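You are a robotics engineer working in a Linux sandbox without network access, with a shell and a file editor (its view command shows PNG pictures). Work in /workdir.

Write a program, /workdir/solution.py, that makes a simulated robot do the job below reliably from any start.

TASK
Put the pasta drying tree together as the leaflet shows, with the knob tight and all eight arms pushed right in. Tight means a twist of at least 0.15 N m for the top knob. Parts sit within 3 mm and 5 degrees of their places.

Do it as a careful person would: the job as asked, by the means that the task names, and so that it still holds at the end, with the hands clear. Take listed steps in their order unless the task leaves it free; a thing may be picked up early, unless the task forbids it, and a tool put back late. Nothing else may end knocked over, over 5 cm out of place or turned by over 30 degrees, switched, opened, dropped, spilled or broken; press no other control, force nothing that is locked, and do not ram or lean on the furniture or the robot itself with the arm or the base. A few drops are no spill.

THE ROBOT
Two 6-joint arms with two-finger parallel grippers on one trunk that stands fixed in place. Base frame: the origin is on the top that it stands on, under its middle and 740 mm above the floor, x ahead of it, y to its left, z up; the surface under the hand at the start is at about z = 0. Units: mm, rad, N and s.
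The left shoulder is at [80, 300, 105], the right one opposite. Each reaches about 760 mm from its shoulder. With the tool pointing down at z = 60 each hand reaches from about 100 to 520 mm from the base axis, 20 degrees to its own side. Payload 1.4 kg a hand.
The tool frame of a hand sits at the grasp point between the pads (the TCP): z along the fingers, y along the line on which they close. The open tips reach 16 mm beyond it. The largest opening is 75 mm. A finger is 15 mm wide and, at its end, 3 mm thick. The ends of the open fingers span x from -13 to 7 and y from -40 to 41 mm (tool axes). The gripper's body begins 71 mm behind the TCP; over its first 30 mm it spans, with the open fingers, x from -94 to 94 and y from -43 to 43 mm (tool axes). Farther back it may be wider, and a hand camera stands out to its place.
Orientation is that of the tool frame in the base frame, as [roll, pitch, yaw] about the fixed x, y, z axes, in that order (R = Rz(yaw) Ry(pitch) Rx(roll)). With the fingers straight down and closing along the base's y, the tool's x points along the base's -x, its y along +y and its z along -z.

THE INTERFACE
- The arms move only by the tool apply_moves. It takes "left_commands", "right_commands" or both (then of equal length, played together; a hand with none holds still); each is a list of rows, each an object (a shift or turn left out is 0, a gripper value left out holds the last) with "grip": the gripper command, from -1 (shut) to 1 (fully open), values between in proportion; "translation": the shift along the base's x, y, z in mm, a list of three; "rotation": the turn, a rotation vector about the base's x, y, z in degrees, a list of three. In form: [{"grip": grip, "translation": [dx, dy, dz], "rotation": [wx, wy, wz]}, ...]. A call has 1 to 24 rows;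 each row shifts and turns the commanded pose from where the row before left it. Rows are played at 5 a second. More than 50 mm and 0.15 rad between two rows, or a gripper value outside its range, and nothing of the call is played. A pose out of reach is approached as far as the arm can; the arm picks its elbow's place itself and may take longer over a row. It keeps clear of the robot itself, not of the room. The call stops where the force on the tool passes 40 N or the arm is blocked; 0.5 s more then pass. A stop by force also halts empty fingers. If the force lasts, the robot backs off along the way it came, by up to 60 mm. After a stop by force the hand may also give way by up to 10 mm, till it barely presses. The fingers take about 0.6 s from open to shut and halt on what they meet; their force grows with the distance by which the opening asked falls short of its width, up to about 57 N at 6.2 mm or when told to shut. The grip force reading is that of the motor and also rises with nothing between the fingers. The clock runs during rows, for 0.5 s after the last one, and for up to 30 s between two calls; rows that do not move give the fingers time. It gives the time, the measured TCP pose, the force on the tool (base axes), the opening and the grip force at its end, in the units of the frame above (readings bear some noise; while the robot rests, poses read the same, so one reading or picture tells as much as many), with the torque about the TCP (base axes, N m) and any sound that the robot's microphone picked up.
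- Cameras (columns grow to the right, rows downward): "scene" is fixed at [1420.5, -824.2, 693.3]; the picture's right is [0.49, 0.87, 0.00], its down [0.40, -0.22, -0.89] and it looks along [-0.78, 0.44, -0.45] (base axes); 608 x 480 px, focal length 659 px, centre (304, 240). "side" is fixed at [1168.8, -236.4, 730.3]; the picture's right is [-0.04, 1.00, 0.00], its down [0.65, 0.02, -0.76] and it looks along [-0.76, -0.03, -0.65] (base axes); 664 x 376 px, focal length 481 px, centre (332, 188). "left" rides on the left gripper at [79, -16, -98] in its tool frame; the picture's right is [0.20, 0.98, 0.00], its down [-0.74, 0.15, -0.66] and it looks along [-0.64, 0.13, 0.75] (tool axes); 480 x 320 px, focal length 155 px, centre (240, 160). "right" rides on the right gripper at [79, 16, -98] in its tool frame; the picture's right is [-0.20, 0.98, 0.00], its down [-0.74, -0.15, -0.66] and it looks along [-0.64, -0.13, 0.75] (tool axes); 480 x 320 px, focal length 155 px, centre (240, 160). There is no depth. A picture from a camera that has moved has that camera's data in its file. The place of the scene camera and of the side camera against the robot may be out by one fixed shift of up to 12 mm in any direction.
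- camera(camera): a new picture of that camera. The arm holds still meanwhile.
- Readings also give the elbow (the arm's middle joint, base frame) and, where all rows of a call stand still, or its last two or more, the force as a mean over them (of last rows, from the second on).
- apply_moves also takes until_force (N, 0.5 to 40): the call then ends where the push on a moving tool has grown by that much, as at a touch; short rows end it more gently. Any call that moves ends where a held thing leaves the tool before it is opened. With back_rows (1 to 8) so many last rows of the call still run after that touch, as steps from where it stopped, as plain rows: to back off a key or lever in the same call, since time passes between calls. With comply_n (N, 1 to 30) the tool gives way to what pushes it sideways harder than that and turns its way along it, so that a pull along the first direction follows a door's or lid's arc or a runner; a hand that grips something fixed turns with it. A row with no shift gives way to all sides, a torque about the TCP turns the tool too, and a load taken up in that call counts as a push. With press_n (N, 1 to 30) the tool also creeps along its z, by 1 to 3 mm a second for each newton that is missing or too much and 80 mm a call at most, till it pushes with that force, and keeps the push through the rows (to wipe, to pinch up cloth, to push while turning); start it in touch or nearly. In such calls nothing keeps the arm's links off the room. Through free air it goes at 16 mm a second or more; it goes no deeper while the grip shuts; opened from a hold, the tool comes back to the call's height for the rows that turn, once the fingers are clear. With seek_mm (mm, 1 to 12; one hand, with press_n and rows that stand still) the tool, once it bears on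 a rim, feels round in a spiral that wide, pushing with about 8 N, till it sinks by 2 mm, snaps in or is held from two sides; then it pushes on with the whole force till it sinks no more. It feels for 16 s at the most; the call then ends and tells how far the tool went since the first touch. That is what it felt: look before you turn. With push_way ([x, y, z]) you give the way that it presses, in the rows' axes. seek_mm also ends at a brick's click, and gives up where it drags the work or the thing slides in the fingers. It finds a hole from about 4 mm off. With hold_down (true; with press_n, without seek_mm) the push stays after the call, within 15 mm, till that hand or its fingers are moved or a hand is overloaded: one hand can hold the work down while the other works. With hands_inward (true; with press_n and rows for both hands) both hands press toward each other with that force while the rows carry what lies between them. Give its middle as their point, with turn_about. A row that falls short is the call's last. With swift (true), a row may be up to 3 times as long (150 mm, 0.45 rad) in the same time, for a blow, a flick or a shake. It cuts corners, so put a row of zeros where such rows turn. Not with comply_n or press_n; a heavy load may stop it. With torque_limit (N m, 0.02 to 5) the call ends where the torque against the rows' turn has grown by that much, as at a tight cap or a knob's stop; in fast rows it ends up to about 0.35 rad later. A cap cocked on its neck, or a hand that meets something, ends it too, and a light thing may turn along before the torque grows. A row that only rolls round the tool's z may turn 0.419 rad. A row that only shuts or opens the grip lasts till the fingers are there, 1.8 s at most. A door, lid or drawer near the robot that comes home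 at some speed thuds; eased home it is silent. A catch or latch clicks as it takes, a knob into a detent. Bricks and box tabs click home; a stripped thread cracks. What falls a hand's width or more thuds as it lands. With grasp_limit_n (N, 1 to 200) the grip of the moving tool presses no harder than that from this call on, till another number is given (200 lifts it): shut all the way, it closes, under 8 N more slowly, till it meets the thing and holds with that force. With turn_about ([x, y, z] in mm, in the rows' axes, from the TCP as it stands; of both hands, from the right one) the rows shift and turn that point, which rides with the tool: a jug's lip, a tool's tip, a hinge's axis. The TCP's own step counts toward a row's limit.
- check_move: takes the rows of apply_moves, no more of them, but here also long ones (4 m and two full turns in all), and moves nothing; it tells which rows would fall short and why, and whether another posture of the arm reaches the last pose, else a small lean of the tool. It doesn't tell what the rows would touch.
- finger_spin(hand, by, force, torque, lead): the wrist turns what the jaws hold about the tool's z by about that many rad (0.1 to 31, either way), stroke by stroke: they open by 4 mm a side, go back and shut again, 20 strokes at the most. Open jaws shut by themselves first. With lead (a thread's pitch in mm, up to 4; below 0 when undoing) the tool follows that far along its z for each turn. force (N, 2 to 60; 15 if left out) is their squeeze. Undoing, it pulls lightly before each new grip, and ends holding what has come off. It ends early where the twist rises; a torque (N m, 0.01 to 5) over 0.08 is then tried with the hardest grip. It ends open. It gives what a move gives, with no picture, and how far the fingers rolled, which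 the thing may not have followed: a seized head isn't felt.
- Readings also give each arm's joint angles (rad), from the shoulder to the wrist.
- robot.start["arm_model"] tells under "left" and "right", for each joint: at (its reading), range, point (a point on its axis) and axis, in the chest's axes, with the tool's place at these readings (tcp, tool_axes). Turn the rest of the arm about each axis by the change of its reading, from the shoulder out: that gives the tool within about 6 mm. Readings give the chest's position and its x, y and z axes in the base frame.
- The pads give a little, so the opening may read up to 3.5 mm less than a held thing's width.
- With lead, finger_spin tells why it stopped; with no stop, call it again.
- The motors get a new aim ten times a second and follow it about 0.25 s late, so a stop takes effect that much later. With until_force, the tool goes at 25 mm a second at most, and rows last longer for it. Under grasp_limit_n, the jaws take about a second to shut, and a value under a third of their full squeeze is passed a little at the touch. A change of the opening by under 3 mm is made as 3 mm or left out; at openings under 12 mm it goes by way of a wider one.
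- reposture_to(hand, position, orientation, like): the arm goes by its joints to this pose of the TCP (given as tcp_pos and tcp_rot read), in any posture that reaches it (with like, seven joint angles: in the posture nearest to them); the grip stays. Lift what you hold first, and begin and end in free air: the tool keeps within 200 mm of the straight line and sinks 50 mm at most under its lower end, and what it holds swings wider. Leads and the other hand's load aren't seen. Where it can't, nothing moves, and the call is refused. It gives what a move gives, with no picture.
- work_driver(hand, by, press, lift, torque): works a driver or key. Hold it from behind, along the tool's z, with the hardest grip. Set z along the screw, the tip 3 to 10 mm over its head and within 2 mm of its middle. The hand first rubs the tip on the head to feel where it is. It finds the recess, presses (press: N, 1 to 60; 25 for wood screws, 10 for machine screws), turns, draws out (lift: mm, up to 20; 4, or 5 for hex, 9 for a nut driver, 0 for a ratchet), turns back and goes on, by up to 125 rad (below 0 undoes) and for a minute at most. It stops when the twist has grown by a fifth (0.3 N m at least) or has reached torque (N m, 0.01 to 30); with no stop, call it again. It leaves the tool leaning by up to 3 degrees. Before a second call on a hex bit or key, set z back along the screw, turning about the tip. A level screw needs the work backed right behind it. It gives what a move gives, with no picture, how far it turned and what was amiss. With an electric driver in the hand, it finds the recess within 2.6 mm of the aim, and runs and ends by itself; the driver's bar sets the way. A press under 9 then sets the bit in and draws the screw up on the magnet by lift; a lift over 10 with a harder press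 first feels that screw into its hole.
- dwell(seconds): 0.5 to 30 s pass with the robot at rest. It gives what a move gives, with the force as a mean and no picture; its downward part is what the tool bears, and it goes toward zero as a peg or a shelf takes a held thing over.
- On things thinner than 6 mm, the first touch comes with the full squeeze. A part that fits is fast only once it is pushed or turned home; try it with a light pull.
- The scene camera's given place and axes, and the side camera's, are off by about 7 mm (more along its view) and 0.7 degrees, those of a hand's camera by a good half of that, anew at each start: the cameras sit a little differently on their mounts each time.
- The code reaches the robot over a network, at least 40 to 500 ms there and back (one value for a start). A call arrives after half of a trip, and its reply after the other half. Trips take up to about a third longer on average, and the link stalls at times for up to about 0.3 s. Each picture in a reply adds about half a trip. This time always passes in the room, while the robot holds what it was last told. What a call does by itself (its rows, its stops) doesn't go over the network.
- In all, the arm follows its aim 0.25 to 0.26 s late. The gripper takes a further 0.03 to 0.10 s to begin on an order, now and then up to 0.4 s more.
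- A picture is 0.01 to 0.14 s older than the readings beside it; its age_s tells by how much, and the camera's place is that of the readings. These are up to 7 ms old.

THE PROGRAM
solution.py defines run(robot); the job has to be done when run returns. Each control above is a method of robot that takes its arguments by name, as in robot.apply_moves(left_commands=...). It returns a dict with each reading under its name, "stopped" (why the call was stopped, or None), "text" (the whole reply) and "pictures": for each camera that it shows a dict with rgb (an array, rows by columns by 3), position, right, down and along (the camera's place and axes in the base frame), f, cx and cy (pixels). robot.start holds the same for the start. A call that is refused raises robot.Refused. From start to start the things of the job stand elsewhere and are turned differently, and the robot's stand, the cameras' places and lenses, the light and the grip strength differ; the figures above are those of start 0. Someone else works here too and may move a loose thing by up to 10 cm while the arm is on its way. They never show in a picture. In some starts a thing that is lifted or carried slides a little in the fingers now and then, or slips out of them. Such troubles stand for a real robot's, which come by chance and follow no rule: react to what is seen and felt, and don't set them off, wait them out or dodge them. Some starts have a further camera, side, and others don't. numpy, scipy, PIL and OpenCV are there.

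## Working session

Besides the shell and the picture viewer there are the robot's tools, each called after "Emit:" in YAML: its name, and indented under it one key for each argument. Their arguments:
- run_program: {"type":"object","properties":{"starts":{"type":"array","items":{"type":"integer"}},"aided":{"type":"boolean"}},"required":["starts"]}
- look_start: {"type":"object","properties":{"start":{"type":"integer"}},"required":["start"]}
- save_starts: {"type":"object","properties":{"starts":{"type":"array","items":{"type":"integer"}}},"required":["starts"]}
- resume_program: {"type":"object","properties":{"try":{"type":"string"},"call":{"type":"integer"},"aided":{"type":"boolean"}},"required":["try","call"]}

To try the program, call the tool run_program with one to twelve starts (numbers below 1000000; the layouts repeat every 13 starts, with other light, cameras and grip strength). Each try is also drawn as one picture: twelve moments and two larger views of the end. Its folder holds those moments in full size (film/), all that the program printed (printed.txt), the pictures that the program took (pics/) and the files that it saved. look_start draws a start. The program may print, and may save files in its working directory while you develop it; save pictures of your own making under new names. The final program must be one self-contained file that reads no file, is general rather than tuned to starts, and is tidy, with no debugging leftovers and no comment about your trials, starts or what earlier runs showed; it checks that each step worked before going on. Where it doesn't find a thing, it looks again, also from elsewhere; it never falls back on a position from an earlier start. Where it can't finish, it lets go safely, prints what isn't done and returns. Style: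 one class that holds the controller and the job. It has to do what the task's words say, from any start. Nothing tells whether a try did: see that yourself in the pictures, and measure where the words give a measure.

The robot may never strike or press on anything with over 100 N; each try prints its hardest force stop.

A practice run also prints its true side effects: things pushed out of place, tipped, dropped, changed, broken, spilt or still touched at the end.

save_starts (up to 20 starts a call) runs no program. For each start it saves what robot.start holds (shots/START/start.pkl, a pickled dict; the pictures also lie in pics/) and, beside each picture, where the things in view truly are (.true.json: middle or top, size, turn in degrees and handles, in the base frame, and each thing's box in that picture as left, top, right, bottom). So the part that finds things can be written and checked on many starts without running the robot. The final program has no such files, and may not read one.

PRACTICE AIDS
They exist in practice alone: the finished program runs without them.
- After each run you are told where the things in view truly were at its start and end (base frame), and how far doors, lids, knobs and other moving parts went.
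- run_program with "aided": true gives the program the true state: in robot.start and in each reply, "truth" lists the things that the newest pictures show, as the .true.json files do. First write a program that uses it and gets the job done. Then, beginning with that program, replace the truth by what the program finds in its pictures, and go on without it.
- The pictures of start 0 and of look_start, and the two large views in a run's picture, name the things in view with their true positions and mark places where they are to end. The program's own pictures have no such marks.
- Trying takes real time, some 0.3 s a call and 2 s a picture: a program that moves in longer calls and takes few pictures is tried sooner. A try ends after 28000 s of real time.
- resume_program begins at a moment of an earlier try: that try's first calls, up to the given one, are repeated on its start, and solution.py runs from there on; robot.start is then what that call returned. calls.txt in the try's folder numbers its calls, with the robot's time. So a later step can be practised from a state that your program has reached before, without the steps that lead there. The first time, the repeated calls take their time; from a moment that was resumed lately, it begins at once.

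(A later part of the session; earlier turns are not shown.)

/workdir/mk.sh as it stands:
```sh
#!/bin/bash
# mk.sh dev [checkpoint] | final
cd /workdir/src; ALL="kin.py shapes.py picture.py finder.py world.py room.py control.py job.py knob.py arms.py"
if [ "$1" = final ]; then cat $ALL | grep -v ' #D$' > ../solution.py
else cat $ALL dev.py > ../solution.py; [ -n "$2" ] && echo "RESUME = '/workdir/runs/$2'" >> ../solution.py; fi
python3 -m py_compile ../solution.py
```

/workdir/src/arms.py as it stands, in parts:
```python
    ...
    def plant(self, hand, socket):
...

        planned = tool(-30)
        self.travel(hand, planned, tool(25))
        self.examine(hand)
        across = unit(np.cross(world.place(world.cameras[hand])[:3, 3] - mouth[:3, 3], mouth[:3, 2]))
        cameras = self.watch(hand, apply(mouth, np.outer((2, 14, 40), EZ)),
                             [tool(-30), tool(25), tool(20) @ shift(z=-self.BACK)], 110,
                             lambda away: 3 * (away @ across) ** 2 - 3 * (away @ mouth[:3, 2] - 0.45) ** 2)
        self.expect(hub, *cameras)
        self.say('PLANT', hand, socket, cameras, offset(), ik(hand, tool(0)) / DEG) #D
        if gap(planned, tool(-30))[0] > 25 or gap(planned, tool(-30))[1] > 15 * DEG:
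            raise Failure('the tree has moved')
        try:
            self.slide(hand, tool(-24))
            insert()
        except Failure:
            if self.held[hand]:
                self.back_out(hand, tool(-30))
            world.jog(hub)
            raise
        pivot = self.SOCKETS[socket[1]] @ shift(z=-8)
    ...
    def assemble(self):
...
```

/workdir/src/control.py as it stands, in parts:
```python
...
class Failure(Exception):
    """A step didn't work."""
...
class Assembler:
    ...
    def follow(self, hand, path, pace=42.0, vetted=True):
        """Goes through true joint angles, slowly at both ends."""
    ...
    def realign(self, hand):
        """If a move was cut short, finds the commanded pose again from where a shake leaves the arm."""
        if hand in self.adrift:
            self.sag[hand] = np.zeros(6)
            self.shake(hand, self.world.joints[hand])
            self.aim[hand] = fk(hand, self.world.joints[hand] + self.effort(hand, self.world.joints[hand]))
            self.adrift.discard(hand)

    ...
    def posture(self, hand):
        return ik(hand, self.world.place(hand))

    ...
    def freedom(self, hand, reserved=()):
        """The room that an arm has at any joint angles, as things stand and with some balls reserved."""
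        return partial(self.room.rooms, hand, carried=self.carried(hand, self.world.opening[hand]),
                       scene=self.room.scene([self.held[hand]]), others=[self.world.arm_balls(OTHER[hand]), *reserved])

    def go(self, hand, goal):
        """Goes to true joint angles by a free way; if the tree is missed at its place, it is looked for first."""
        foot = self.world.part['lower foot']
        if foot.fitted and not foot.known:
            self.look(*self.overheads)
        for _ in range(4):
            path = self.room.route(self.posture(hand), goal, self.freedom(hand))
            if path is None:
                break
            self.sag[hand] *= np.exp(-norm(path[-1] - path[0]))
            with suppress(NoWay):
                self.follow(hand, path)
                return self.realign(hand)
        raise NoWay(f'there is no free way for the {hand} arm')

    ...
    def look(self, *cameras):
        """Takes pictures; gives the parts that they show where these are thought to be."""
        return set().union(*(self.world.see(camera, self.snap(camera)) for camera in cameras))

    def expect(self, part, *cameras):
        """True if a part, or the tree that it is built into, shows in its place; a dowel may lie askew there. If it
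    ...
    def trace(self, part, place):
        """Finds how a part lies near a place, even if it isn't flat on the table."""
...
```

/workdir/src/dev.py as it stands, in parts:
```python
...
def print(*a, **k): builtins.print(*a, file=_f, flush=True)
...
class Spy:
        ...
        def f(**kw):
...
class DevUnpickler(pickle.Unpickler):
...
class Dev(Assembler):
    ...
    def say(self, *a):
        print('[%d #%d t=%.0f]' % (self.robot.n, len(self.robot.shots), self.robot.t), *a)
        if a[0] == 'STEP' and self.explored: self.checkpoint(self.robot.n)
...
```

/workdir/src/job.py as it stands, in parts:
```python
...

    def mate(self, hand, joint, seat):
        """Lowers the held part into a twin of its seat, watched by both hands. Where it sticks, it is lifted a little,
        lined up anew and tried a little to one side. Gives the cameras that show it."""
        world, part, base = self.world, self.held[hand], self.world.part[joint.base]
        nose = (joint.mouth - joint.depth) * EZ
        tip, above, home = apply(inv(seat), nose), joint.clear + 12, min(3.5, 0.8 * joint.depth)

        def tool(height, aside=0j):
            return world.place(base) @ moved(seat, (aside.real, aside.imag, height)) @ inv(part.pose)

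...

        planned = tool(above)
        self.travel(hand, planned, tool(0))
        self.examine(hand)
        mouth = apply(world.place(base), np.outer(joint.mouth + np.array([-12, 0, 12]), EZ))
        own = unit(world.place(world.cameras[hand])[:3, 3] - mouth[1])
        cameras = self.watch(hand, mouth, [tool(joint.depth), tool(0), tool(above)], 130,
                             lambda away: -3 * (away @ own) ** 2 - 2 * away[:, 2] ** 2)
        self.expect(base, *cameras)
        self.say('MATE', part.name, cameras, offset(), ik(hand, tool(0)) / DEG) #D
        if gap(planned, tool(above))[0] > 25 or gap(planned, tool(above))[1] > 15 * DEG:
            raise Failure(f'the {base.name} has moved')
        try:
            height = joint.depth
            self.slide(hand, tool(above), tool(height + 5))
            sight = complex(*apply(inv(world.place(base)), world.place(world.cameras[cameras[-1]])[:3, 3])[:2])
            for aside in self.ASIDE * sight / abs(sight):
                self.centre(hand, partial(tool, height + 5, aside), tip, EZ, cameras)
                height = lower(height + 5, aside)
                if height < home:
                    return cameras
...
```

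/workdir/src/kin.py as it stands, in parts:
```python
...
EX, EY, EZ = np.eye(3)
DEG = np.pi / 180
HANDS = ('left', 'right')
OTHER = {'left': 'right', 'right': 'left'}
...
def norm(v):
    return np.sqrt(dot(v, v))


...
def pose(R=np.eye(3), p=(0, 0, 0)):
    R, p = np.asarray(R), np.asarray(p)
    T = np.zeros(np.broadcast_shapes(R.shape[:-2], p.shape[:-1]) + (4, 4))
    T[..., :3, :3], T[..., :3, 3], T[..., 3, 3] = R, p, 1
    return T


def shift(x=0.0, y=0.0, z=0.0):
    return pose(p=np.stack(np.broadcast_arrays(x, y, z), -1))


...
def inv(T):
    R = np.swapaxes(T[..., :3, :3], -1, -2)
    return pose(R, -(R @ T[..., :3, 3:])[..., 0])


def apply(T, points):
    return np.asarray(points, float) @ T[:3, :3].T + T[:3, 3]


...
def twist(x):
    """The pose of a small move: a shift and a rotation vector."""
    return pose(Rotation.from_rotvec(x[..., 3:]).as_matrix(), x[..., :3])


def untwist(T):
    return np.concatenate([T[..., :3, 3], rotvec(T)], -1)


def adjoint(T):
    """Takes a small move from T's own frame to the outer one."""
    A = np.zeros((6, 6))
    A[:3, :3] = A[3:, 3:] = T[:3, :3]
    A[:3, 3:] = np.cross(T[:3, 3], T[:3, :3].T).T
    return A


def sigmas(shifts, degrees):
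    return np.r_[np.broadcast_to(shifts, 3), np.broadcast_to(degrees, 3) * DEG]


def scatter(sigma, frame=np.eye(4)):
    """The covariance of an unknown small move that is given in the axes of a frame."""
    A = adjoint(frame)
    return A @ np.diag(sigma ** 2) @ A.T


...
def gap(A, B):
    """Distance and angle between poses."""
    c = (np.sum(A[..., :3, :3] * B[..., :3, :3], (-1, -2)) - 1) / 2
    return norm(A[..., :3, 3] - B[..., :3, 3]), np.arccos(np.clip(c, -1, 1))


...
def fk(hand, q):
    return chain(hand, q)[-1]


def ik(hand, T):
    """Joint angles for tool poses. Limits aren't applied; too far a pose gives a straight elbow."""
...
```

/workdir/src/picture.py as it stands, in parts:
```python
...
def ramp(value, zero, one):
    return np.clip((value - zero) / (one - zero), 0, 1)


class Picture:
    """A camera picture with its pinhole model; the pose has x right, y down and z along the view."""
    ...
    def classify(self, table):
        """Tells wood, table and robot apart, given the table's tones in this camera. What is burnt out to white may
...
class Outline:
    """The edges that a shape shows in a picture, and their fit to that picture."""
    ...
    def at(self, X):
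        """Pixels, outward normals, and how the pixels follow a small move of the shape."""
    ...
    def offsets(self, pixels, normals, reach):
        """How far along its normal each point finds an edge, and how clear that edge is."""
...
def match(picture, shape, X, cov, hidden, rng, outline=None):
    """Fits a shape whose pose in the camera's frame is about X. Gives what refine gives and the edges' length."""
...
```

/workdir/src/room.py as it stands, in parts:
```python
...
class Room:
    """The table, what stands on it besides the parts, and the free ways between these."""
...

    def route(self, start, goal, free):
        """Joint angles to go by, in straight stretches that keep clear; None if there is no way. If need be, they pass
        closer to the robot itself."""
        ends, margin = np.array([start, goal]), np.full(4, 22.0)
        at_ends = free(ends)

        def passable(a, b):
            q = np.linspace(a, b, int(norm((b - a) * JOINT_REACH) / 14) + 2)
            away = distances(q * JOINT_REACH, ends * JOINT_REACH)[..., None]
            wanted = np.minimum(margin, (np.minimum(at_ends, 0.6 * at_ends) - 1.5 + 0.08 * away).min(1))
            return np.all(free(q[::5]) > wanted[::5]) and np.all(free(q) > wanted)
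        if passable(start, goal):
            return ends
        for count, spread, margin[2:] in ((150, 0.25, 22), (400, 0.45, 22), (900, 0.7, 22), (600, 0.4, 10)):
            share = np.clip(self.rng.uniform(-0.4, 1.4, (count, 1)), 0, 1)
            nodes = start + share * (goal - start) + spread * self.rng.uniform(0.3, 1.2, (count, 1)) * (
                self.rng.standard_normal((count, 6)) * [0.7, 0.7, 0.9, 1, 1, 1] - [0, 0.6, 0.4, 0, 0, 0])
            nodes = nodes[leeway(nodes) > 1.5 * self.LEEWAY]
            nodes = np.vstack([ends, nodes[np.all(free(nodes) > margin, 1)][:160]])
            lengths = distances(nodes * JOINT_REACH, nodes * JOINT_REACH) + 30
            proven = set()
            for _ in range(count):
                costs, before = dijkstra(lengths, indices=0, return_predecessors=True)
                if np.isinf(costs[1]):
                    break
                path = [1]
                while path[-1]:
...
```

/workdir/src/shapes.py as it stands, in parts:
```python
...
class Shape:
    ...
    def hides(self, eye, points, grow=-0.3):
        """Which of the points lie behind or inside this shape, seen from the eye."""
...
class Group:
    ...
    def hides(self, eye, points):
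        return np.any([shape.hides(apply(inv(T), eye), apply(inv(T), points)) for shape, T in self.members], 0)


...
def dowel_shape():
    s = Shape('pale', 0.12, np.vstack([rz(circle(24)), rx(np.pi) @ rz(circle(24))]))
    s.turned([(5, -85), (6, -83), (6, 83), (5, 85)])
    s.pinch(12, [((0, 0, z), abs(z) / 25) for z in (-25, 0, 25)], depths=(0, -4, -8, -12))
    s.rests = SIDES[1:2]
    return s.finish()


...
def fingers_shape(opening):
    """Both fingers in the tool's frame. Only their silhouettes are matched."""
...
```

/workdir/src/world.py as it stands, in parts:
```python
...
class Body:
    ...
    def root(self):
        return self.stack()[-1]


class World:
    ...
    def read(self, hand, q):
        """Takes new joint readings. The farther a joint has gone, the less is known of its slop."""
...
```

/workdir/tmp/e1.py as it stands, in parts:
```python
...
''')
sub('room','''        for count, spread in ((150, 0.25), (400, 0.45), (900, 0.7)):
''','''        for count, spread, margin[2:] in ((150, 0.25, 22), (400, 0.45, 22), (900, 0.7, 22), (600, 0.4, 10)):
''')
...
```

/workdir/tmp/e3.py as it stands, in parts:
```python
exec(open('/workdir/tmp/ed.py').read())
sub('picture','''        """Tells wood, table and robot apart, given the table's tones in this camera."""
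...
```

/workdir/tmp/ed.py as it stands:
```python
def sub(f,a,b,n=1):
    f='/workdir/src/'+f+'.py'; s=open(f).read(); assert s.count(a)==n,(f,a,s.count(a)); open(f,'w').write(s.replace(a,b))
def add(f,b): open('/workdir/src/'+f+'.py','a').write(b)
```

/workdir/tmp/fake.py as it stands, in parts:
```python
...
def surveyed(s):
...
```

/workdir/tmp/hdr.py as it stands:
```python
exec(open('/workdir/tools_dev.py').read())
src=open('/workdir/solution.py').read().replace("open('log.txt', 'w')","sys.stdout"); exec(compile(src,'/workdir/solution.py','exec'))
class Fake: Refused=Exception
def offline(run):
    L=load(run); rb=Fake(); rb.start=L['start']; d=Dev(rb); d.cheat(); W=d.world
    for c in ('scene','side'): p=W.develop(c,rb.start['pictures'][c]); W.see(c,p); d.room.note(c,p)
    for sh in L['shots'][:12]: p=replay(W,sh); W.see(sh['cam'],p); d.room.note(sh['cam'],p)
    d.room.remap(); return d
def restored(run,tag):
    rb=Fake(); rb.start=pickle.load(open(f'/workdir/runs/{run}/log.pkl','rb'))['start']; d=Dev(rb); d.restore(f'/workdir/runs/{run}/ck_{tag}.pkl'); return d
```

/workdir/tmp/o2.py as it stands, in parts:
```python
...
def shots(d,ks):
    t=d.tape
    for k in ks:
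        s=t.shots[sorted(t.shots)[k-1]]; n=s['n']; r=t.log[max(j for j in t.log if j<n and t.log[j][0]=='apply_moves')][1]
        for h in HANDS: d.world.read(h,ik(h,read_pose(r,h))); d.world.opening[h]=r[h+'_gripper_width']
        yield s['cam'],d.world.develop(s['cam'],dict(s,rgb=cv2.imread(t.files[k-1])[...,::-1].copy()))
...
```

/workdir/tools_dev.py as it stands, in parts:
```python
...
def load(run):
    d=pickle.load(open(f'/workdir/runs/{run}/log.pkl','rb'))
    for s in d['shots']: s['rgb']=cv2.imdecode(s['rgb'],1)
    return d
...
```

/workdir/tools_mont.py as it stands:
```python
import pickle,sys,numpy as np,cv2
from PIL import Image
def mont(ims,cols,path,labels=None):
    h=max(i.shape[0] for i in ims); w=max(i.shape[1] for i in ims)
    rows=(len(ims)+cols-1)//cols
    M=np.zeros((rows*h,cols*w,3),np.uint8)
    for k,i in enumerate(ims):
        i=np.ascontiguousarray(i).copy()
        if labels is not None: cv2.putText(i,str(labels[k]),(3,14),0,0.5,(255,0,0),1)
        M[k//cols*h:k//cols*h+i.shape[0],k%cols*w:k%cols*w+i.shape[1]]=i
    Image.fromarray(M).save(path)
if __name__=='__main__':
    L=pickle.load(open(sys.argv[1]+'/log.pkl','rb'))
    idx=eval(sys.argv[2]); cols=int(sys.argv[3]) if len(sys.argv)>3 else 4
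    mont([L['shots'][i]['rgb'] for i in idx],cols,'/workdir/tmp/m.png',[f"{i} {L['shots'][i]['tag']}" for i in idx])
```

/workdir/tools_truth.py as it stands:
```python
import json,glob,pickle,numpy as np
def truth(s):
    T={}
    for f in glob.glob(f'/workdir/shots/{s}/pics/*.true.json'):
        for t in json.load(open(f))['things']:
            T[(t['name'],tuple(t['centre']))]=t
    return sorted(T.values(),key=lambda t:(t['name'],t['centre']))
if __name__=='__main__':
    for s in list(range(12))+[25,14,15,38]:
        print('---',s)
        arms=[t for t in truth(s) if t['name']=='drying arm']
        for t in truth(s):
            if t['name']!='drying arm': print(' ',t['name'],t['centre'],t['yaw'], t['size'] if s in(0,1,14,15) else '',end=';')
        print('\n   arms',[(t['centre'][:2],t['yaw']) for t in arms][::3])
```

```bash
cd /workdir && cat > tmp/o3.py <<'E'
# collect own-camera pictures of held dowels with the later two-camera in-hand pose
exec(open('/workdir/tmp/hdr.py').read())
import glob,re
cases=[]
for RUN in sorted(glob.glob('runs/04[12]_start*')+glob.glob('runs/039_start*')):
    cks=sorted(int(re.findall(r'ck_(\d+)',f)[0]) for f in glob.glob(RUN+'/ck_*'))
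    if not cks or not glob.glob(RUN+'/log.pkl'): continue
    L=pickle.load(open(RUN+'/log.pkl','rb')); shots=L['shots']
    files=sorted((f for f in glob.glob(RUN+'/pics/*.png') if '/000_' not in f),key=lambda f:int(f.split('/')[-1].split('_')[0]))
    state,_=DevUnpickler(open(f'{RUN}/ck_{cks[-1]}.pkl','rb')).load(); W=state['world']
    lines=[l for l in open(RUN+'/log.txt') if l.startswith('[')]; n=0
    for i,l in enumerate(lines):
        m=re.match(r"\[\d+ #(\d+) .*PLANT (left|right) .*\['(?:left|right)', '",l)
        if not m: continue
        k,h=int(m.group(1)),m.group(2)
        nxt=next((x for x in lines[i+1:] if 'pushed' in x or 'FAILURE' in x),'')
        if 'pushed' not in nxt: continue
        k2=int(re.match(r'\[\d+ #(\d+)',nxt).group(1))
        own=[j for j in range(k-3,k+1) if shots[j-1]['cam']==h]; last=max(j for j in range(k,k2+1) if shots[j-1]['cam']==h)
        s=shots[last-1]; eye=s['camera'][:3,3]
        T=min((p[1] for p in s['parts'] if p[0]=='dowel'),key=lambda T:norm(T[:3,3]-(s['camera']@inv(W.cameras[h].pose))[:3,3]))
        X=inv(s['camera'])@T; j=own[0]; s=shots[j-1]
        cases.append(dict(run=RUN,k=j,X=X,shot={a:s[a] for a in ('f','cx','cy','right','down','along','position')},file=files[j-1],tones=W.table_tones[h][1],mount=W.cameras[h].pose,opening=s['opening'][h])); n+=1
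    print(RUN,n,end='; ')
pickle.dump(cases,open('tmp/o3.pkl','wb'))
E
./py tmp/o3.py 2>&1 | tail -3
cat > tmp/o4.py <<'E'
exec(open('/workdir/tools_dev.py').read())
if len(sys.argv)>1: exec(open(sys.argv[1]).read())
cases=pickle.load(open('tmp/o3.pkl','rb')); sh=dowel_shape(); rng=np.random.default_rng(0); out=[]
for c in cases:
    p=Picture(dict(c['shot'],rgb=cv2.imread(c['file'])[...,::-1].copy())); p.classify(c['tones']); X=c['X']; M=c['mount']; F=fingers_shape(round(c['opening'],1))
    hid=lambda P:F.hides(M[:3,3],apply(M,P),1.2)
    inhand=M@X; play=scatter(sigmas((1,.1,1),(.4,1.5,.4)),inv(inhand)); row=[]
    for sc in (1,4,12):
        cov=play*sc*sc+scatter(sigmas(.3,.3)); f=match(p,sh,X,cov,hid,rng)
        view=adjoint(inv(X)); common=np.diag(sigmas(.15,.15)**2)+view@np.diag(sigmas((0,0,.003*norm(X[:3,3])),.04)**2)@view.T
        so=np.linalg.inv(np.eye(6)+f[2]@common); P=np.linalg.inv(np.linalg.inv(cov)+so@f[2]); x=P@so@f[3]
        tip=max((-85*EZ,85*EZ),key=lambda t:apply(inhand,t)[0]*-1)
        J=adjoint(shift(*-tip))[:3]; e=J@x; S=J@P@J.T
        row+=[f[1],norm(e),np.sqrt(e@np.linalg.solve(S+.25*np.eye(3),e)),np.sqrt(np.trace(S))]
    out.append(row)
out=np.array(out); print(len(out))
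for q in (2,10,50,90,98,100): print(q,np.percentile(out,q,axis=0))
for i in np.argsort(-out[:,9])[:8]: print(cases[i]['run'],cases[i]['k'],out[i])
E
./py tmp/o4.py
```

```text
runs/042_start56 7
runs/042_start77 7
runs/042_start90 7
177
2 [0.73 0.15 0.16 1.33 0.75 0.36 0.24 1.69 0.73 0.55 0.32 1.84]
10 [0.8  0.27 0.31 1.42 0.82 0.76 0.48 1.87 0.82 1.5  0.63 2.14]
50 [0.93 0.81 0.71 1.97 0.93 2.86 1.45 4.06 0.93 4.89 2.2  5.29]
90 [ 0.99  1.81  1.61  2.14  0.99  6.4   3.78  5.28  0.98 16.96  7.29  9.08]
98 [ 1.    2.95  2.43  2.32  1.   10.42  6.14  5.8   0.99 30.28 17.46 11.63]
100 [ 1.    3.38  4.82  2.68  1.   12.07  7.06  7.35  1.   35.41 23.84 16.26]
runs/042_start53 319 [ 0.93  0.86  0.78  1.98  0.93  2.02  1.05  4.38  0.87 35.41  9.85  8.41]
runs/042_start44 215 [ 0.95  0.39  0.45  1.49  0.95  1.35  0.7   3.29  0.78 34.23  5.91  5.94]
runs/042_start56 227 [ 0.91  0.37  0.28  2.64  0.93  1.2   0.29  6.92  0.9  32.25  3.66 16.26]
runs/042_start53 220 [ 0.8   2.42  3.56  1.42  0.91  3.46  5.25  3.47  0.88 30.84 23.84  5.53]
runs/041_start50 199 [ 0.9   1.13  1.59  2.08  0.91  3.81  2.55  3.25  0.74 29.76 18.78  3.18]
runs/042_start53 243 [ 0.99  0.71  0.84  1.88  0.98  1.3   1.3   4.25  0.92 28.36 10.69  7.28]
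runs/041_start40 274 [ 0.66  1.12  1.67  2.11  0.73 11.37  2.82  5.34  0.73 27.29  3.24 10.05]
runs/042_start53 464 [ 0.86  0.33  0.31  2.15  0.88  1.12  0.47  5.54  0.83 26.29  5.1  11.94]
```

```bash
cd /workdir && cat > tmp/o5.py <<'E'
import os
SB=float(os.environ.get('SB',.3)); INNER=int(os.environ.get('INNER',0))
def refine(self, X, prior, cov, reaches):
        stiffness = np.linalg.inv(cov + 1e-12 * np.eye(6))
        for reach in reaches:
            pixels, normals, flow = self.at(X)
            offset, clear = self.offsets(pixels, normals, reach)
            rows, so_far, x = np.einsum('ni,nij->nj', normals, flow), untwist(inv(prior) @ X), np.zeros(6)
            for _ in range(3):
                weight = clear * np.minimum(self.lengths, 3) / (1 + ((offset - rows @ x) * 2.5 / reach) ** 2) ** 2
                information, pull = rows.T @ (rows * weight[:, None]), rows.T @ (weight * offset)
                wide=weight*self.outer; v=rows.T@wide; k=wide.sum()+SB**-2
                I2,p2=information-np.outer(v,v)/k,pull-v*(wide@offset)/k
                if INNER: information,pull=I2,p2
                x = np.linalg.solve(information + stiffness, pull - stiffness @ so_far)
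            X = X @ twist(x)
        worth = self.lengths * np.where(self.outer, 1, 0.35)
        share = np.sum(worth * ramp(clear, 0, 0.5) * ramp(np.abs(offset - rows @ x), 1.2, 0.6)) / worth.sum()
        return X, share, I2, I2 @ so_far + p2
Outline.refine=refine
E
(SB=.3 ./py tmp/o4.py tmp/o5.py > tmp/a.txt &  SB=.3 INNER=1 ./py tmp/o4.py tmp/o5.py > tmp/b.txt; wait); head -10 tmp/a.txt tmp/b.txt
```

```text
==> tmp/a.txt <==
177
2 [0.73 0.12 0.16 1.37 0.75 0.3  0.19 2.07 0.73 0.49 0.26 2.51]
10 [0.8  0.27 0.28 1.45 0.82 0.62 0.36 2.27 0.82 1.17 0.47 3.  ]
50 [0.93 0.66 0.53 1.99 0.93 2.48 1.15 4.33 0.93 4.43 1.68 6.87]
90 [ 0.99  1.72  1.59  2.18  0.99  6.19  2.61  5.38  0.98 15.61  5.01 10.04]
98 [ 1.    2.51  2.25  2.35  1.   10.46  5.87  6.04  0.99 29.18 15.83 12.6 ]
100 [ 1.    3.42  4.77  2.72  1.   12.37  6.4   7.49  1.   32.16 23.88 16.48]
runs/042_start56 227 [ 0.91  0.36  0.28  2.67  0.93  1.25  0.27  7.06  0.9  32.16  2.86 16.48]
runs/042_start44 215 [ 0.95  0.33  0.41  1.5   0.95  1.61  0.71  3.75  0.78 32.14  5.67  6.87]
runs/042_start53 319 [ 0.93  0.84  0.78  2.    0.93  2.07  1.03  4.47  0.87 30.05  9.86 10.53]

==> tmp/b.txt <==
177
2 [0.69 0.15 0.16 1.36 0.67 0.38 0.22 2.08 0.71 0.41 0.27 2.52]
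10 [0.78 0.27 0.28 1.46 0.8  0.64 0.39 2.27 0.81 1.06 0.47 2.91]
50 [0.92 0.61 0.56 1.99 0.92 2.55 1.19 4.28 0.92 4.4  1.67 6.94]
90 [ 0.99  1.68  1.55  2.18  0.98  6.4   3.04  5.71  0.98 13.65  4.82  9.99]
98 [ 1.    2.25  2.28  2.38  1.   12.12  5.96  6.36  1.   28.98 12.97 13.32]
100 [ 1.    3.39  4.75  2.72  1.   15.06  8.12  7.5   1.   34.49 21.06 16.73]
runs/042_start42 273 [ 0.92  0.5   0.7   1.99  0.92  2.29  0.91  4.44  0.81 34.49  4.92  8.55]
runs/042_start44 215 [ 0.95  0.4   0.43  1.49  0.95  1.38  0.63  3.78  0.74 32.35  4.74  7.83]
runs/041_start50 199 [ 0.89  1.07  1.41  2.14  0.91  3.44  2.34  3.64  0.69 30.21 19.37  4.18]
```

```bash
cd /workdir && cat > tmp/e4.py <<'E'
exec(open('/workdir/tmp/ed.py').read())
sub('job','''    def mate(self, hand, joint, seat):
''','''    def confirm(self, base, cameras, planned, tool):
        """Makes sure that the part on which the held one is to go is still there: tool has to give the planned pose."""
        if not self.expect(base, *cameras):
            self.look(*2 * self.overheads)
        miss, turn = gap(planned, tool())
        if miss > 25 or turn > 15 * DEG or not base.root().known:
            raise Failure(f'the {base.name} has moved')

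    def mate(self, hand, joint, seat):
''')
sub('job','''        self.expect(base, *cameras)
        self.say('MATE', part.name, cameras, offset(), ik(hand, tool(0)) / DEG) #D
        if gap(planned, tool(above))[0] > 25 or gap(planned, tool(above))[1] > 15 * DEG:
            raise Failure(f'the {base.name} has moved')
''','''        self.confirm(base, cameras, planned, partial(tool, above))
        self.say('MATE', part.name, cameras, offset(), ik(hand, tool(0)) / DEG) #D
''')
sub('arms','''        self.expect(hub, *cameras)
        self.say('PLANT', hand, socket, cameras, offset(), ik(hand, tool(0)) / DEG) #D
        if gap(planned, tool(-30))[0] > 25 or gap(planned, tool(-30))[1] > 15 * DEG:
            raise Failure('the tree has moved')
''','''        self.confirm(hub, cameras, planned, partial(tool, -30))
        self.say('PLANT', hand, socket, cameras, offset(), ik(hand, tool(0)) / DEG) #D
''')
E
./py tmp/e4.py; ./mk.sh dev
# how often is the root 'unknown' at MATE/PLANT in past runs although all is well?
cat > tmp/o6.py <<'E'
exec(open('/workdir/tools_dev.py').read())
import glob,re
n=bad=0
for RUN in sorted(glob.glob('runs/04[12]_start*')+glob.glob('runs/039_start*')):
    if not glob.glob(RUN+'/log.pkl'): continue
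    shots=pickle.load(open(RUN+'/log.pkl','rb'))['shots']; m=0; M=[]
    for s in shots:
        for name,T,seen,fit in s.get('parts',()):
            if name=='lower foot' and fit and fit[1]>=(20 if fit[0]>.6 else 45): m=0 if seen else m+(fit[0]<.45)
        M.append(m)
    for l in open(RUN+'/log.txt'):
        x=re.match(r"\[\d+ #(\d+) .*(PLANT|MATE) ",l)
        if x:
            n+=1
            if M[int(x.group(1))-1]>1: bad+=1; print(RUN,M[int(x.group(1))-1],l[:110].strip())
print(n,bad)
E
./py tmp/o6.py
```

```text
367 0
```

```bash
cd /workdir && (timeout 560 ./py tmp/fake.py 10 > tmp/a.txt 2>&1 & timeout 560 ./py tmp/fake.py 1 > tmp/b.txt 2>&1; wait); tail -5 tmp/a.txt tmp/b.txt | cut -c1-250
```

```text
tail: option used in invalid context -- 5
```

```bash
cd /workdir && for f in a b; do tail -n 6 tmp/$f.txt | cut -c1-250; grep -c FAIL tmp/$f.txt; done; rm -rf bak/src_043; cp -r src bak/src_043
```

```text
Not done: push in arm 8, check the arms. At the last try there is no free way for the right arm.
== 10 cpu 189 robot 1497 site 305 -100 75[] | lower foot:r 4.1 | upper foot:r 4.3 | post:r 4.3 | pale hub:r 14.3/13.0 | pale hub:r 0.6 | collar:r 6.2 | dark hub:r 5.9 | knob:r 11.6 | first turn 13 | TIGHTEN left 24 -9.7 | TIGHTEN right 18 -11.8 | arc
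1
== 1 cpu 127 robot 1511 site 410 -100 59[] | lower foot:r 4.4 | upper foot:r 4.7 | post:r 4.1 | pale hub:r 12.3 | collar:r 5.9 | dark hub:r 6.4 | knob:l inf/17.8 | knob:r 1.5 | first turn 12 | TIGHTEN left 23 -5.9 | TIGHTEN right 23 5.2 | arc 23 | Pp
0
```

```bash
cd /workdir && cat tmp/a.txt | cut -c1-3000; cat tmp/fake.py
```

```text
Not done: push in arm 8, check the arms. At the last try there is no free way for the right arm.
== 10 cpu 189 robot 1497 site 305 -100 75[] | lower foot:r 4.1 | upper foot:r 4.3 | post:r 4.3 | pale hub:r 14.3/13.0 | pale hub:r 0.6 | collar:r 6.2 | dark hub:r 5.9 | knob:r 11.6 | first turn 13 | TIGHTEN left 24 -9.7 | TIGHTEN right 18 -11.8 | arc 24 | Pp1<7 28 | dowel:l 6.8 | Pp0<6 28 | dowel:l 6.9 | Pp3<0 28 | dowel:r 8.4 | unwatched dowel | Pp2<1 28 | dowel:r 11.1 | Pd0<4 27 | dowel:l 4.5 | unwatched dowel | Pd2<5 27 | dowel:l 4.8 | Pd3<2 27 | dowel:r 27.3/44.3 | Pd1<3 10 | dowel:r 10.2 | FAILURE there is no free way for the right arm | FAILURE there is no free way for the right arm
"""Kinematic dry run: real survey pictures replayed, then perfect motion and sight."""
import sys,os,time,pickle,traceback
exec(open('/workdir/tools_dev.py').read())
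exec(compile(''.join(open(f'/workdir/src/{f}.py').read() for f in ('control','job','knob','arms')),'asm','exec'))
def surveyed(s):
    L=load(f'031_start{s}' if s!=4 else '011_start4')
    class R: start=L['start']; Refused=KeyError
    d=Fake(R); W=d.world; c=f'/workdir/tmp/map{s}.npz'
    for cam in W.cameras:
        p=W.develop(cam,L['start']['pictures'][cam]); W.see(cam,p)
        if cam not in HANDS: d.room.note(cam,p)
    for sh in sorted(L['shots'][:-10],key=lambda sh:sh['cam'] in HANDS)+L['shots'][-10:]:
        p=replay(W,sh); W.see(sh['cam'],p)
        if sh['cam'] not in HANDS or any(sh is x for x in L['shots'][-10:]): d.room.note(sh['cam'],p)
    d.room.remap(); d.explored=True
    if s==6: W.lay(W.part['knob'],shift(-146,61),sigmas(1,1))
    for h in HANDS: d.aim[h]=fk(h,W.joints[h])
    return d
class Fake(Assembler):
    TRIES=2
    t=0; verbose=False; least=99
    def say(self,*a):
        if self.verbose or a[0] in ('FETCH','FAILURE','site','TIGHTEN','arc','first turn','PAIR') : self.out.append(a)
        if self.verbose: print('[%.0f]'%self.t,*a,flush=True)
    def true(self,n): return ''
    def truth_in(self,*a): return ''
    def call(self,name,**k): return self.reply
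    def play(self,hand,commands,vetted=True):
        self.t+=0.2*len(commands)+0.8*np.ceil(len(commands)/24)
        self.world.joints[hand]=commands[-1]; self.aim[hand]=fk(hand,commands[-1])
        k=self.world.part['knob']; self.reply=dict(self.reply); self.reply[hand+'_moment']=[0,0,0.9*(k.fitted and k.pose[2,3]<292)]; self.reply[OTHER[hand]+'_moment']=[0,0,0]
        if leeway(commands).min()<1.2*DEG: self.out.append(('LIMIT',hand,np.round(commands[leeway(commands).argmin()]/DEG)))
    def effort(self,hand,q): return 0*q
    def track(self,hand,r): return r
    def settle(self,hand,T,*a,**k): self.t+=5.5; self.world.joints[hand]=self.world.readings_for(hand,T); self.aim[hand]=fk(hand,self.world.joints[hand])
    ease=settle
    def take(self,hand,part,grasp,width,*a): self.w=width; super().take(hand,part,grasp,width,*a)
    def screw(self,*a): self.w=34; super().screw(*a)
    def grip(self,hand,o,force=200): self.t+=2; self.world.opening[hand]=o or self.w; return o or self.w
    def look(self,*cams):
        self.t+=0.6*len(cams); W=self.world
        for h,d in self.held.items():
            if d and d.name=='dowel' and getattr(self,'sock',None):
                X=inv(self.mouth(self.sock))@W.place(d); deep=85-X[2,3]
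                if deep>17 and norm(X[:2,3])<5: f=W.part['lower foot']; f.pose=moved(f.pose,-(deep-17)*self.mouth(self.sock)[:3,2])
        return set(W.parts)
    def chart(self,c,p): self.out.append(('chart',c)); return self.look(c)
    def snap(self,c): return None
    def scout(self,place,*a):
        super().scout(place,*a); R=self.room
        if place[0]<50: R.set_heights(R.heights*(norm(R.cells-place[:2])>140)*(norm(R.cells-[-60,60])>130))
    def choose(self,part,start,goal):
        r=Assembler.choose(part,start,goal); h=r[1]; t=part.shape.grasps[2]+start[h][0]+goal[h][0]; b=t.argmin(); self.split=(h,round(start[h][0][b],1),round(goal[h][0][b],1),{k:(round(start[k][0].min(),1),round(goal[k][0].min(),1)) for k in HANDS}); return r
    def fetch(self,part,goals,way=Assembler.UP):
        if self.verbose and not any(self.held.values()): self.choose(part,self.rates_here(part),self.rates(part,goals,way)); self.say('SPLIT',self.split,self.world.place(part)[:3,3].round())
        return super().fetch(part,goals,way)
    def plant(self,hand,socket): self.sock=socket; super().plant(hand,socket); self.sock=None
    def watch(self,*a):
        c=super().watch(*a)
        if len(c)<2: self.out.append(('unwatched',self.held[c[0]].name))
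        return c
def brief(a):
    if a[0]=='FETCH': return f"{a[1]}:{a[3][0]}{a[2][6:]}"+(f"/{a[4][7:]}" if a[5] else '')
    if a[0]=='site': return 'site %d %d %d'%a[2:5]+str([n[0] for n in a[5] if n[1]>.5])
    if a[0]=='chart': return 'c'+a[1][0]
    if a[0]=='PAIR': return 'P%s%d<%d %s'%(a[1][0][0],a[1][1],a[2],'%d'%a[4].max())
    return ' '.join('%.1f'%x if isinstance(x,float) else str(x) for x in a)
if __name__=='__main__':
    np.set_printoptions(legacy='1.25')
    for s in [int(a) for a in sys.argv[1:] if a!='-v'] or (0,1,2,3,4,5,6,7,8,9,10,11,25):
        t0=time.time(); Fake.verbose='-v' in sys.argv; d=surveyed(s); d.out=[]
        try: d.assemble()
        except Exception: traceback.print_exc()
        print('==',s,'cpu %.0f robot %.0f'%(time.time()-t0,d.t),' | '.join(map(brief,d.out)),flush=True)
```

```bash
cd /workdir && cat > tmp/o7.py <<'E'
src=open('/workdir/tmp/fake.py').read().split("if __name__")[0]; exec(src)
np.set_printoptions(precision=0,suppress=True,legacy='1.25')
d=surveyed(10); d.out=[]; orr=Room.route
def route(self,start,goal,free):
    p=orr(self,start,goal,free)
    if p is None:
        h=free.args[0]; print('  NO',h,start/DEG,goal/DEG,free(np.array([start,goal])).tolist(),'other',d.world.joints[OTHER[h]]/DEG,fk(h,start)[:3,3],fk(h,goal)[:3,3],d.held[h] and d.held[h].name,[f.name for f in traceback.extract_stack()[-6:-1]],flush=True)
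        if sum(map(bool,d.arms.values()))==7: pickle.dump((h,start,goal,free.keywords['carried'],[(s.boxes,s.middle,s.radius,T) for s,T in free.keywords['scene']],free.keywords['others'],d.room.heights,d.room.wall,d.world.errors),open('tmp/o7.pkl','wb'))
    return p
Room.route=route
d.assemble()
E
timeout 570 ./py tmp/o7.py 2>&1 | cut -c1-400
```

```text
  NO right [-10.  15.  60.  72.   0.   0.] [ 18. -14.  66.  77. -31. -68.] [[45.0, 34.95769500732422, 45.0, 45.0], [45.0, 33.64531707763672, 45.0, 26.18090445322764]] other [-93.  18.  75.  43. -46.  64.] [ 457. -370.  256.] [ 317. -166.  402.] None ['plant', 'watch', 'watch', 'view', 'go']
  NO right [-14.  64.  39.  32.   3. 102.] [-16. -17. 107.  46. -47.  58.] [[35.04353791977853, 18.288831103461774, 45.0, 45.0], [30.000000000000682, 35.61278533935547, 45.0, 45.0]] other [ -27.   -5.  103.   30.   39. -102.] [ 737. -429.   67.] [ 372. -237.  286.] dowel ['add_arm', 'plant', 'plant', 'travel', 'go']
  NO right [-14.  64.  39.  32.   3. 102.] [-16. -17. 107.  46. -47.  58.] [[35.04353791977853, 18.288831103461774, 45.0, 45.0], [30.000000000000682, 35.61278533935547, 45.0, 45.0]] other [ 12. -13.  68.  73.   2.  -1.] [ 737. -429.   67.] [ 372. -237.  286.] dowel ['add_arm', 'plant', 'plant', 'travel', 'go']
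  NO right [-14.  64.  39.  32.   3. 102.] [-25. -12.  65.  72.   0.   0.] [[35.04353791977853, 18.288831103461774, 45.0, 45.0], [45.0, 45.0, 45.0, 45.0]] other [ 12. -13.  68.  73.   2.  -1.] [ 737. -429.   67.] [ 329. -425.  385.] dowel ['<module>', 'assemble', 'recover', 'park', 'go']
  NO right [-14.  64.  39.  32.   3. 102.] [-12.  -7.  88.  68. -36.  54.] [[35.04353791977853, 18.288831103461774, 45.0, 45.0], [30.000000000000398, 45.0, 45.0, 45.0]] other [ 12. -13.  68.  73.   2.  -1.] [ 737. -429.   67.] [ 374. -236.  288.] dowel ['add_arm', 'plant', 'plant', 'travel', 'go']
  NO right [-14.  64.  39.  32.   3. 102.] [-12.  -7.  88.  68. -36.  54.] [[35.04353791977853, 18.288831103461774, 45.0, 45.0], [30.000000000000398, 45.0, 45.0, 45.0]] other [ 12. -13.  68.  73.   2.  -1.] [ 737. -429.   67.] [ 374. -236.  288.] dowel ['add_arm', 'plant', 'plant', 'travel', 'go']
  NO right [-14.  64.  39.  32.   3. 102.] [  8.  14. 106.  60.  10. -87.] [[35.04353791977853, 18.288831103461774, 45.0, 45.0], [39.99999999999923, 45.0, 45.0, 45.0]] other [ 12. -13.  68.  73.   2.  -1.] [ 737. -429.   67.] [ 388. -327.   58.] dowel ['assemble', 'finish', 'put', 'travel', 'go']
  NO right [-14.  64.  39.  32.   3. 102.] [  8.  14. 106.  60.  10. -87.] [[35.04353791977853, 18.288831103461774, 45.0, 45.0], [39.99999999999923, 45.0, 45.0, 45.0]] other [ 12. -13.  68.  73.   2.  -1.] [ 737. -429.   67.] [ 388. -327.   58.] dowel ['assemble', 'finish', 'put', 'travel', 'go']
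  NO right [-14.  64.  39.  32.   3. 102.] [  8.  19. 101.  61.  10. -86.] [[35.04353791977853, 18.288831103461774, 45.0, 45.0], [39.99999999999937, 39.53055778348899, 45.0, 45.0]] other [ 12. -13.  68.  73.   2.  -1.] [ 737. -429.   67.] [ 408. -325.   58.] dowel ['assemble', 'finish', 'put', 'travel', 'go']
  NO right [-14.  64.  39.  32.   3. 102.] [  8.  19. 101.  61.  10. -86.] [[35.04353791977853, 18.288831103461774, 45.0, 45.0], [39.99999999999937, 39.53055778348899, 45.0, 45.0]] other [ 12. -13.  68.  73.   2.  -1.] [ 737. -429.   67.] [ 408. -325.   58.] dowel ['assemble', 'finish', 'put', 'travel', 'go']
  NO right [-14.  64.  39.  32.   3. 102.] [-17.  16. 103.  60. -10.  91.] [[35.04353791977853, 18.288831103461774, 45.0, 45.0], [39.99999999999939, 25.229942321777344, 45.0, 45.0]] other [ 12. -13.  68.  73.   2.  -1.] [ 737. -429.   67.] [ 405. -329.   58.] dowel ['assemble', 'finish', 'put', 'travel', 'go']
  NO right [-14.  64.  39.  32.   3. 102.] [-17.  16. 103.  60. -10.  91.] [[35.04353791977853, 18.288831103461774, 45.0, 45.0], [39.99999999999939, 25.229942321777344, 45.0, 45.0]] other [ 12. -13.  68.  73.   2.  -1.] [ 737. -429.   67.] [ 405. -329.   58.] dowel ['assemble', 'finish', 'put', 'travel', 'go']
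Not done: push in arm 8, check the arms. At the last try there is no free way for the right arm.
```

```bash
cd /workdir && head -20 src/kin.py && cat > tmp/e5.py <<'E'
exec(open('/workdir/tmp/ed.py').read())
sub('room','''    def route(self, start, goal, free):
        """Joint angles to go by, in straight stretches that keep clear; None if there is no way. If need be, they pass
        closer to the robot itself."""
        ends, margin = np.array([start, goal]), np.full(4, 22.0)
''','''    def route(self, start, goal, free, trail, margin):
        """Joint angles to go by, in straight stretches that keep clear; None if there is no way. They are chosen
        among random ones and those of a trail by which the arm came."""
        ends = np.array([start, goal])
''')
sub('room','''        for count, spread, margin[2:] in ((150, 0.25, 22), (400, 0.45, 22), (900, 0.7, 22), (600, 0.4, 10)):
''','''        for count, spread in ((150, 0.25), (400, 0.45), (900, 0.7)):
''')
sub('room','''np.vstack([ends, nodes[np.all(free(nodes) > margin, 1)][:160]])''','''np.vstack([ends, *trail, nodes[free(nodes).min(1) > margin][:160]])''')
sub('control','''        """Goes to true joint angles by a free way; if the tree is missed at its place, it is looked for first."""
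        foot = self.world.part['lower foot']
        if foot.fitted and not foot.known:
            self.look(*self.overheads)
        for _ in range(4):
            path = self.room.route(self.posture(hand), goal, self.freedom(hand))
            if path is None:
                break
            self.sag[hand] *= np.exp(-norm(path[-1] - path[0]))
            with suppress(NoWay):
                self.follow(hand, path)
                return self.realign(hand)
''','''        """Goes to true joint angles by a free way, or slowly by a narrow one. If the tree is missed at its place, it is
        looked for first."""
        foot, (margin, pace) = self.world.part['lower foot'], self.WIDE
        if foot.fitted and not foot.known:
            self.look(*self.overheads)
        for _ in range(5):
            path = self.room.route(self.posture(hand), goal, self.freedom(hand), self.trail[hand], margin)
            if path is None and not (urgent and (margin, pace) == self.WIDE):
                break
            if path is None:
                margin, pace = self.NARROW
                continue
            self.sag[hand] *= np.exp(-norm(path[-1] - path[0]))
            with suppress(NoWay):
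                self.follow(hand, path, pace)
                self.trail[hand].extend(np.concatenate(np.linspace(path[:-1], path[1:], 4)[1:].swapaxes(0, 1)))
                return self.realign(hand)
''')
E
echo
```

```text
"""Puts a pasta drying tree together with two arms.

A Kalman filter holds the places of all parts together with the errors of the arms and cameras, and
is corrected by matching the parts' edges in every picture. Grasps, viewpoints and paths are chosen
by trying many of them against a model of the room. Lengths are in mm, angles in rad, forces in N.
"""
import re
from collections import Counter, namedtuple
from contextlib import suppress
from functools import lru_cache, partial

import cv2
import numpy as np
from scipy import ndimage
from scipy.optimize import linear_sum_assignment
from scipy.sparse.csgraph import dijkstra
from scipy.spatial import ConvexHull
from scipy.spatial.transform import Rotation

EX, EY, EZ = np.eye(3)
```

```bash
cd /workdir && python3 - <<'E'
s=open('tmp/e5.py').read()
i=s.index("''','''        \"\"\"Goes to true joint angles by a free way, or slowly")
s=s[:i]+"""''','''        \"\"\"Goes to true joint angles by a free way; if it must, slowly by a narrow one. If the tree is missed at its
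        place, it is looked for first.\"\"\"
        foot = self.world.part['lower foot']
        if foot.fitted and not foot.known:
            self.look(*self.overheads)
        for margin in (22, 16, 11) if must else (22,):
            for _ in range(4):
                path = self.room.route(self.posture(hand), goal, self.freedom(hand), self.trail[hand], margin)
                if path is None:
                    break
                self.sag[hand] *= np.exp(-norm(path[-1] - path[0]))
                with suppress(NoWay):
                    self.follow(hand, path, 2 * margin - 2)
                    self.trail[hand].extend(np.hstack(np.linspace(path[:-1], path[1:], 4)[1:]).reshape(-1, 6))
                    return self.realign(hand)
''')
sub('control','def go(self, hand, goal):','def go(self, hand, goal, must=True):')
sub('control','return self.go(hand, q[0])','return self.go(hand, q[0], must=False)')
sub('control','self.go(hand, candidates[i])','self.go(hand, candidates[i], must=False)')
sub('control','''        self.held, self.width =''','''        self.trail = {hand: deque(maxlen=24) for hand in HANDS}
        self.held, self.width =''')
sub('kin','import Counter, namedtuple','import Counter, deque, namedtuple')
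"""
open('tmp/e5.py','w').write(s)
E
./py tmp/e5.py && sed -i 's/def route(self,start,goal,free):/def route(self,start,goal,free,*a):/; s/orr(self,start,goal,free)/orr(self,start,goal,free,*a)/; s/print(.  NO.,h,/print("  NO",a[1],h,/; s/^d=surveyed(10)/d=surveyed(int(sys.argv[1]))/' tmp/o7.py && (timeout 570 ./py tmp/o7.py 10 > tmp/a.txt 2>&1 & timeout 570 ./py tmp/o7.py 25 > tmp/b.txt 2>&1; wait); cut -c1-400 tmp/a.txt tmp/b.txt
```

```text
  NO 22 right [-10.  15.  60.  72.   0.   0.] [ 46. -18.  70.  73.  -4. -72.] [[45.0, 34.95769500732422, 45.0, 45.0], [45.0, 21.38977813720703, 45.0, 45.0]] other [-93.  18.  75.  43. -46.  64.] [ 457. -370.  256.] [ 279. -117.  403.] None ['plant', 'watch', 'watch', 'view', 'go']
  NO 22 right [-10.  15.  60.  72.   0.   0.] [ 15. -14.  65.  80. -11.  68.] [[45.0, 34.95769500732422, 45.0, 45.0], [45.0, 35.987266540527344, 45.0, 21.818963597198277]] other [-93.  18.  75.  43. -46.  64.] [ 457. -370.  256.] [ 305. -160.  396.] None ['plant', 'watch', 'watch', 'view', 'go']
  NO 22 right [-14.  64.  39.  32.   3. 102.] [-16. -17. 107.  46. -47.  58.] [[35.04353791977853, 18.288831103461774, 45.0, 45.0], [30.000000000000682, 35.61278533935547, 45.0, 45.0]] other [-28.  14.  74.  50.  53. -67.] [ 737. -429.   67.] [ 372. -237.  286.] dowel ['add_arm', 'plant', 'plant', 'travel', 'go']
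  NO 22 right [-14.  64.  39.  32.   3. 102.] [-16. -17. 107.  46. -47.  58.] [[35.04353791977853, 18.288831103461774, 45.0, 45.0], [30.000000000000682, 35.61278533935547, 45.0, 45.0]] other [ 12. -13.  68.  73.   2.  -1.] [ 737. -429.   67.] [ 372. -237.  286.] dowel ['add_arm', 'plant', 'plant', 'travel', 'go']
  NO 22 right [ 60.  13. 106.  61.  55. -91.] [ -8.   8. 123.   4.  29.  26.] [[33.84850711700009, 45.0, 45.0, 17.607616741318125], [39.11362003715563, 44.02845001220703, 45.0, 45.0]] other [-30.  57.  43.  53.  41.  11.] [ 363. -103.  166.] [ 462. -419.   61.] None ['pick', 'take', 'take', 'travel', 'go']
```

```bash
cd /workdir && ./mk.sh dev && rm -rf bak/src_043 && cp -r src bak/src_043 && python3 -c "import ast;ast.parse(open('solution.py').read())"
```

```text
(no output)
```

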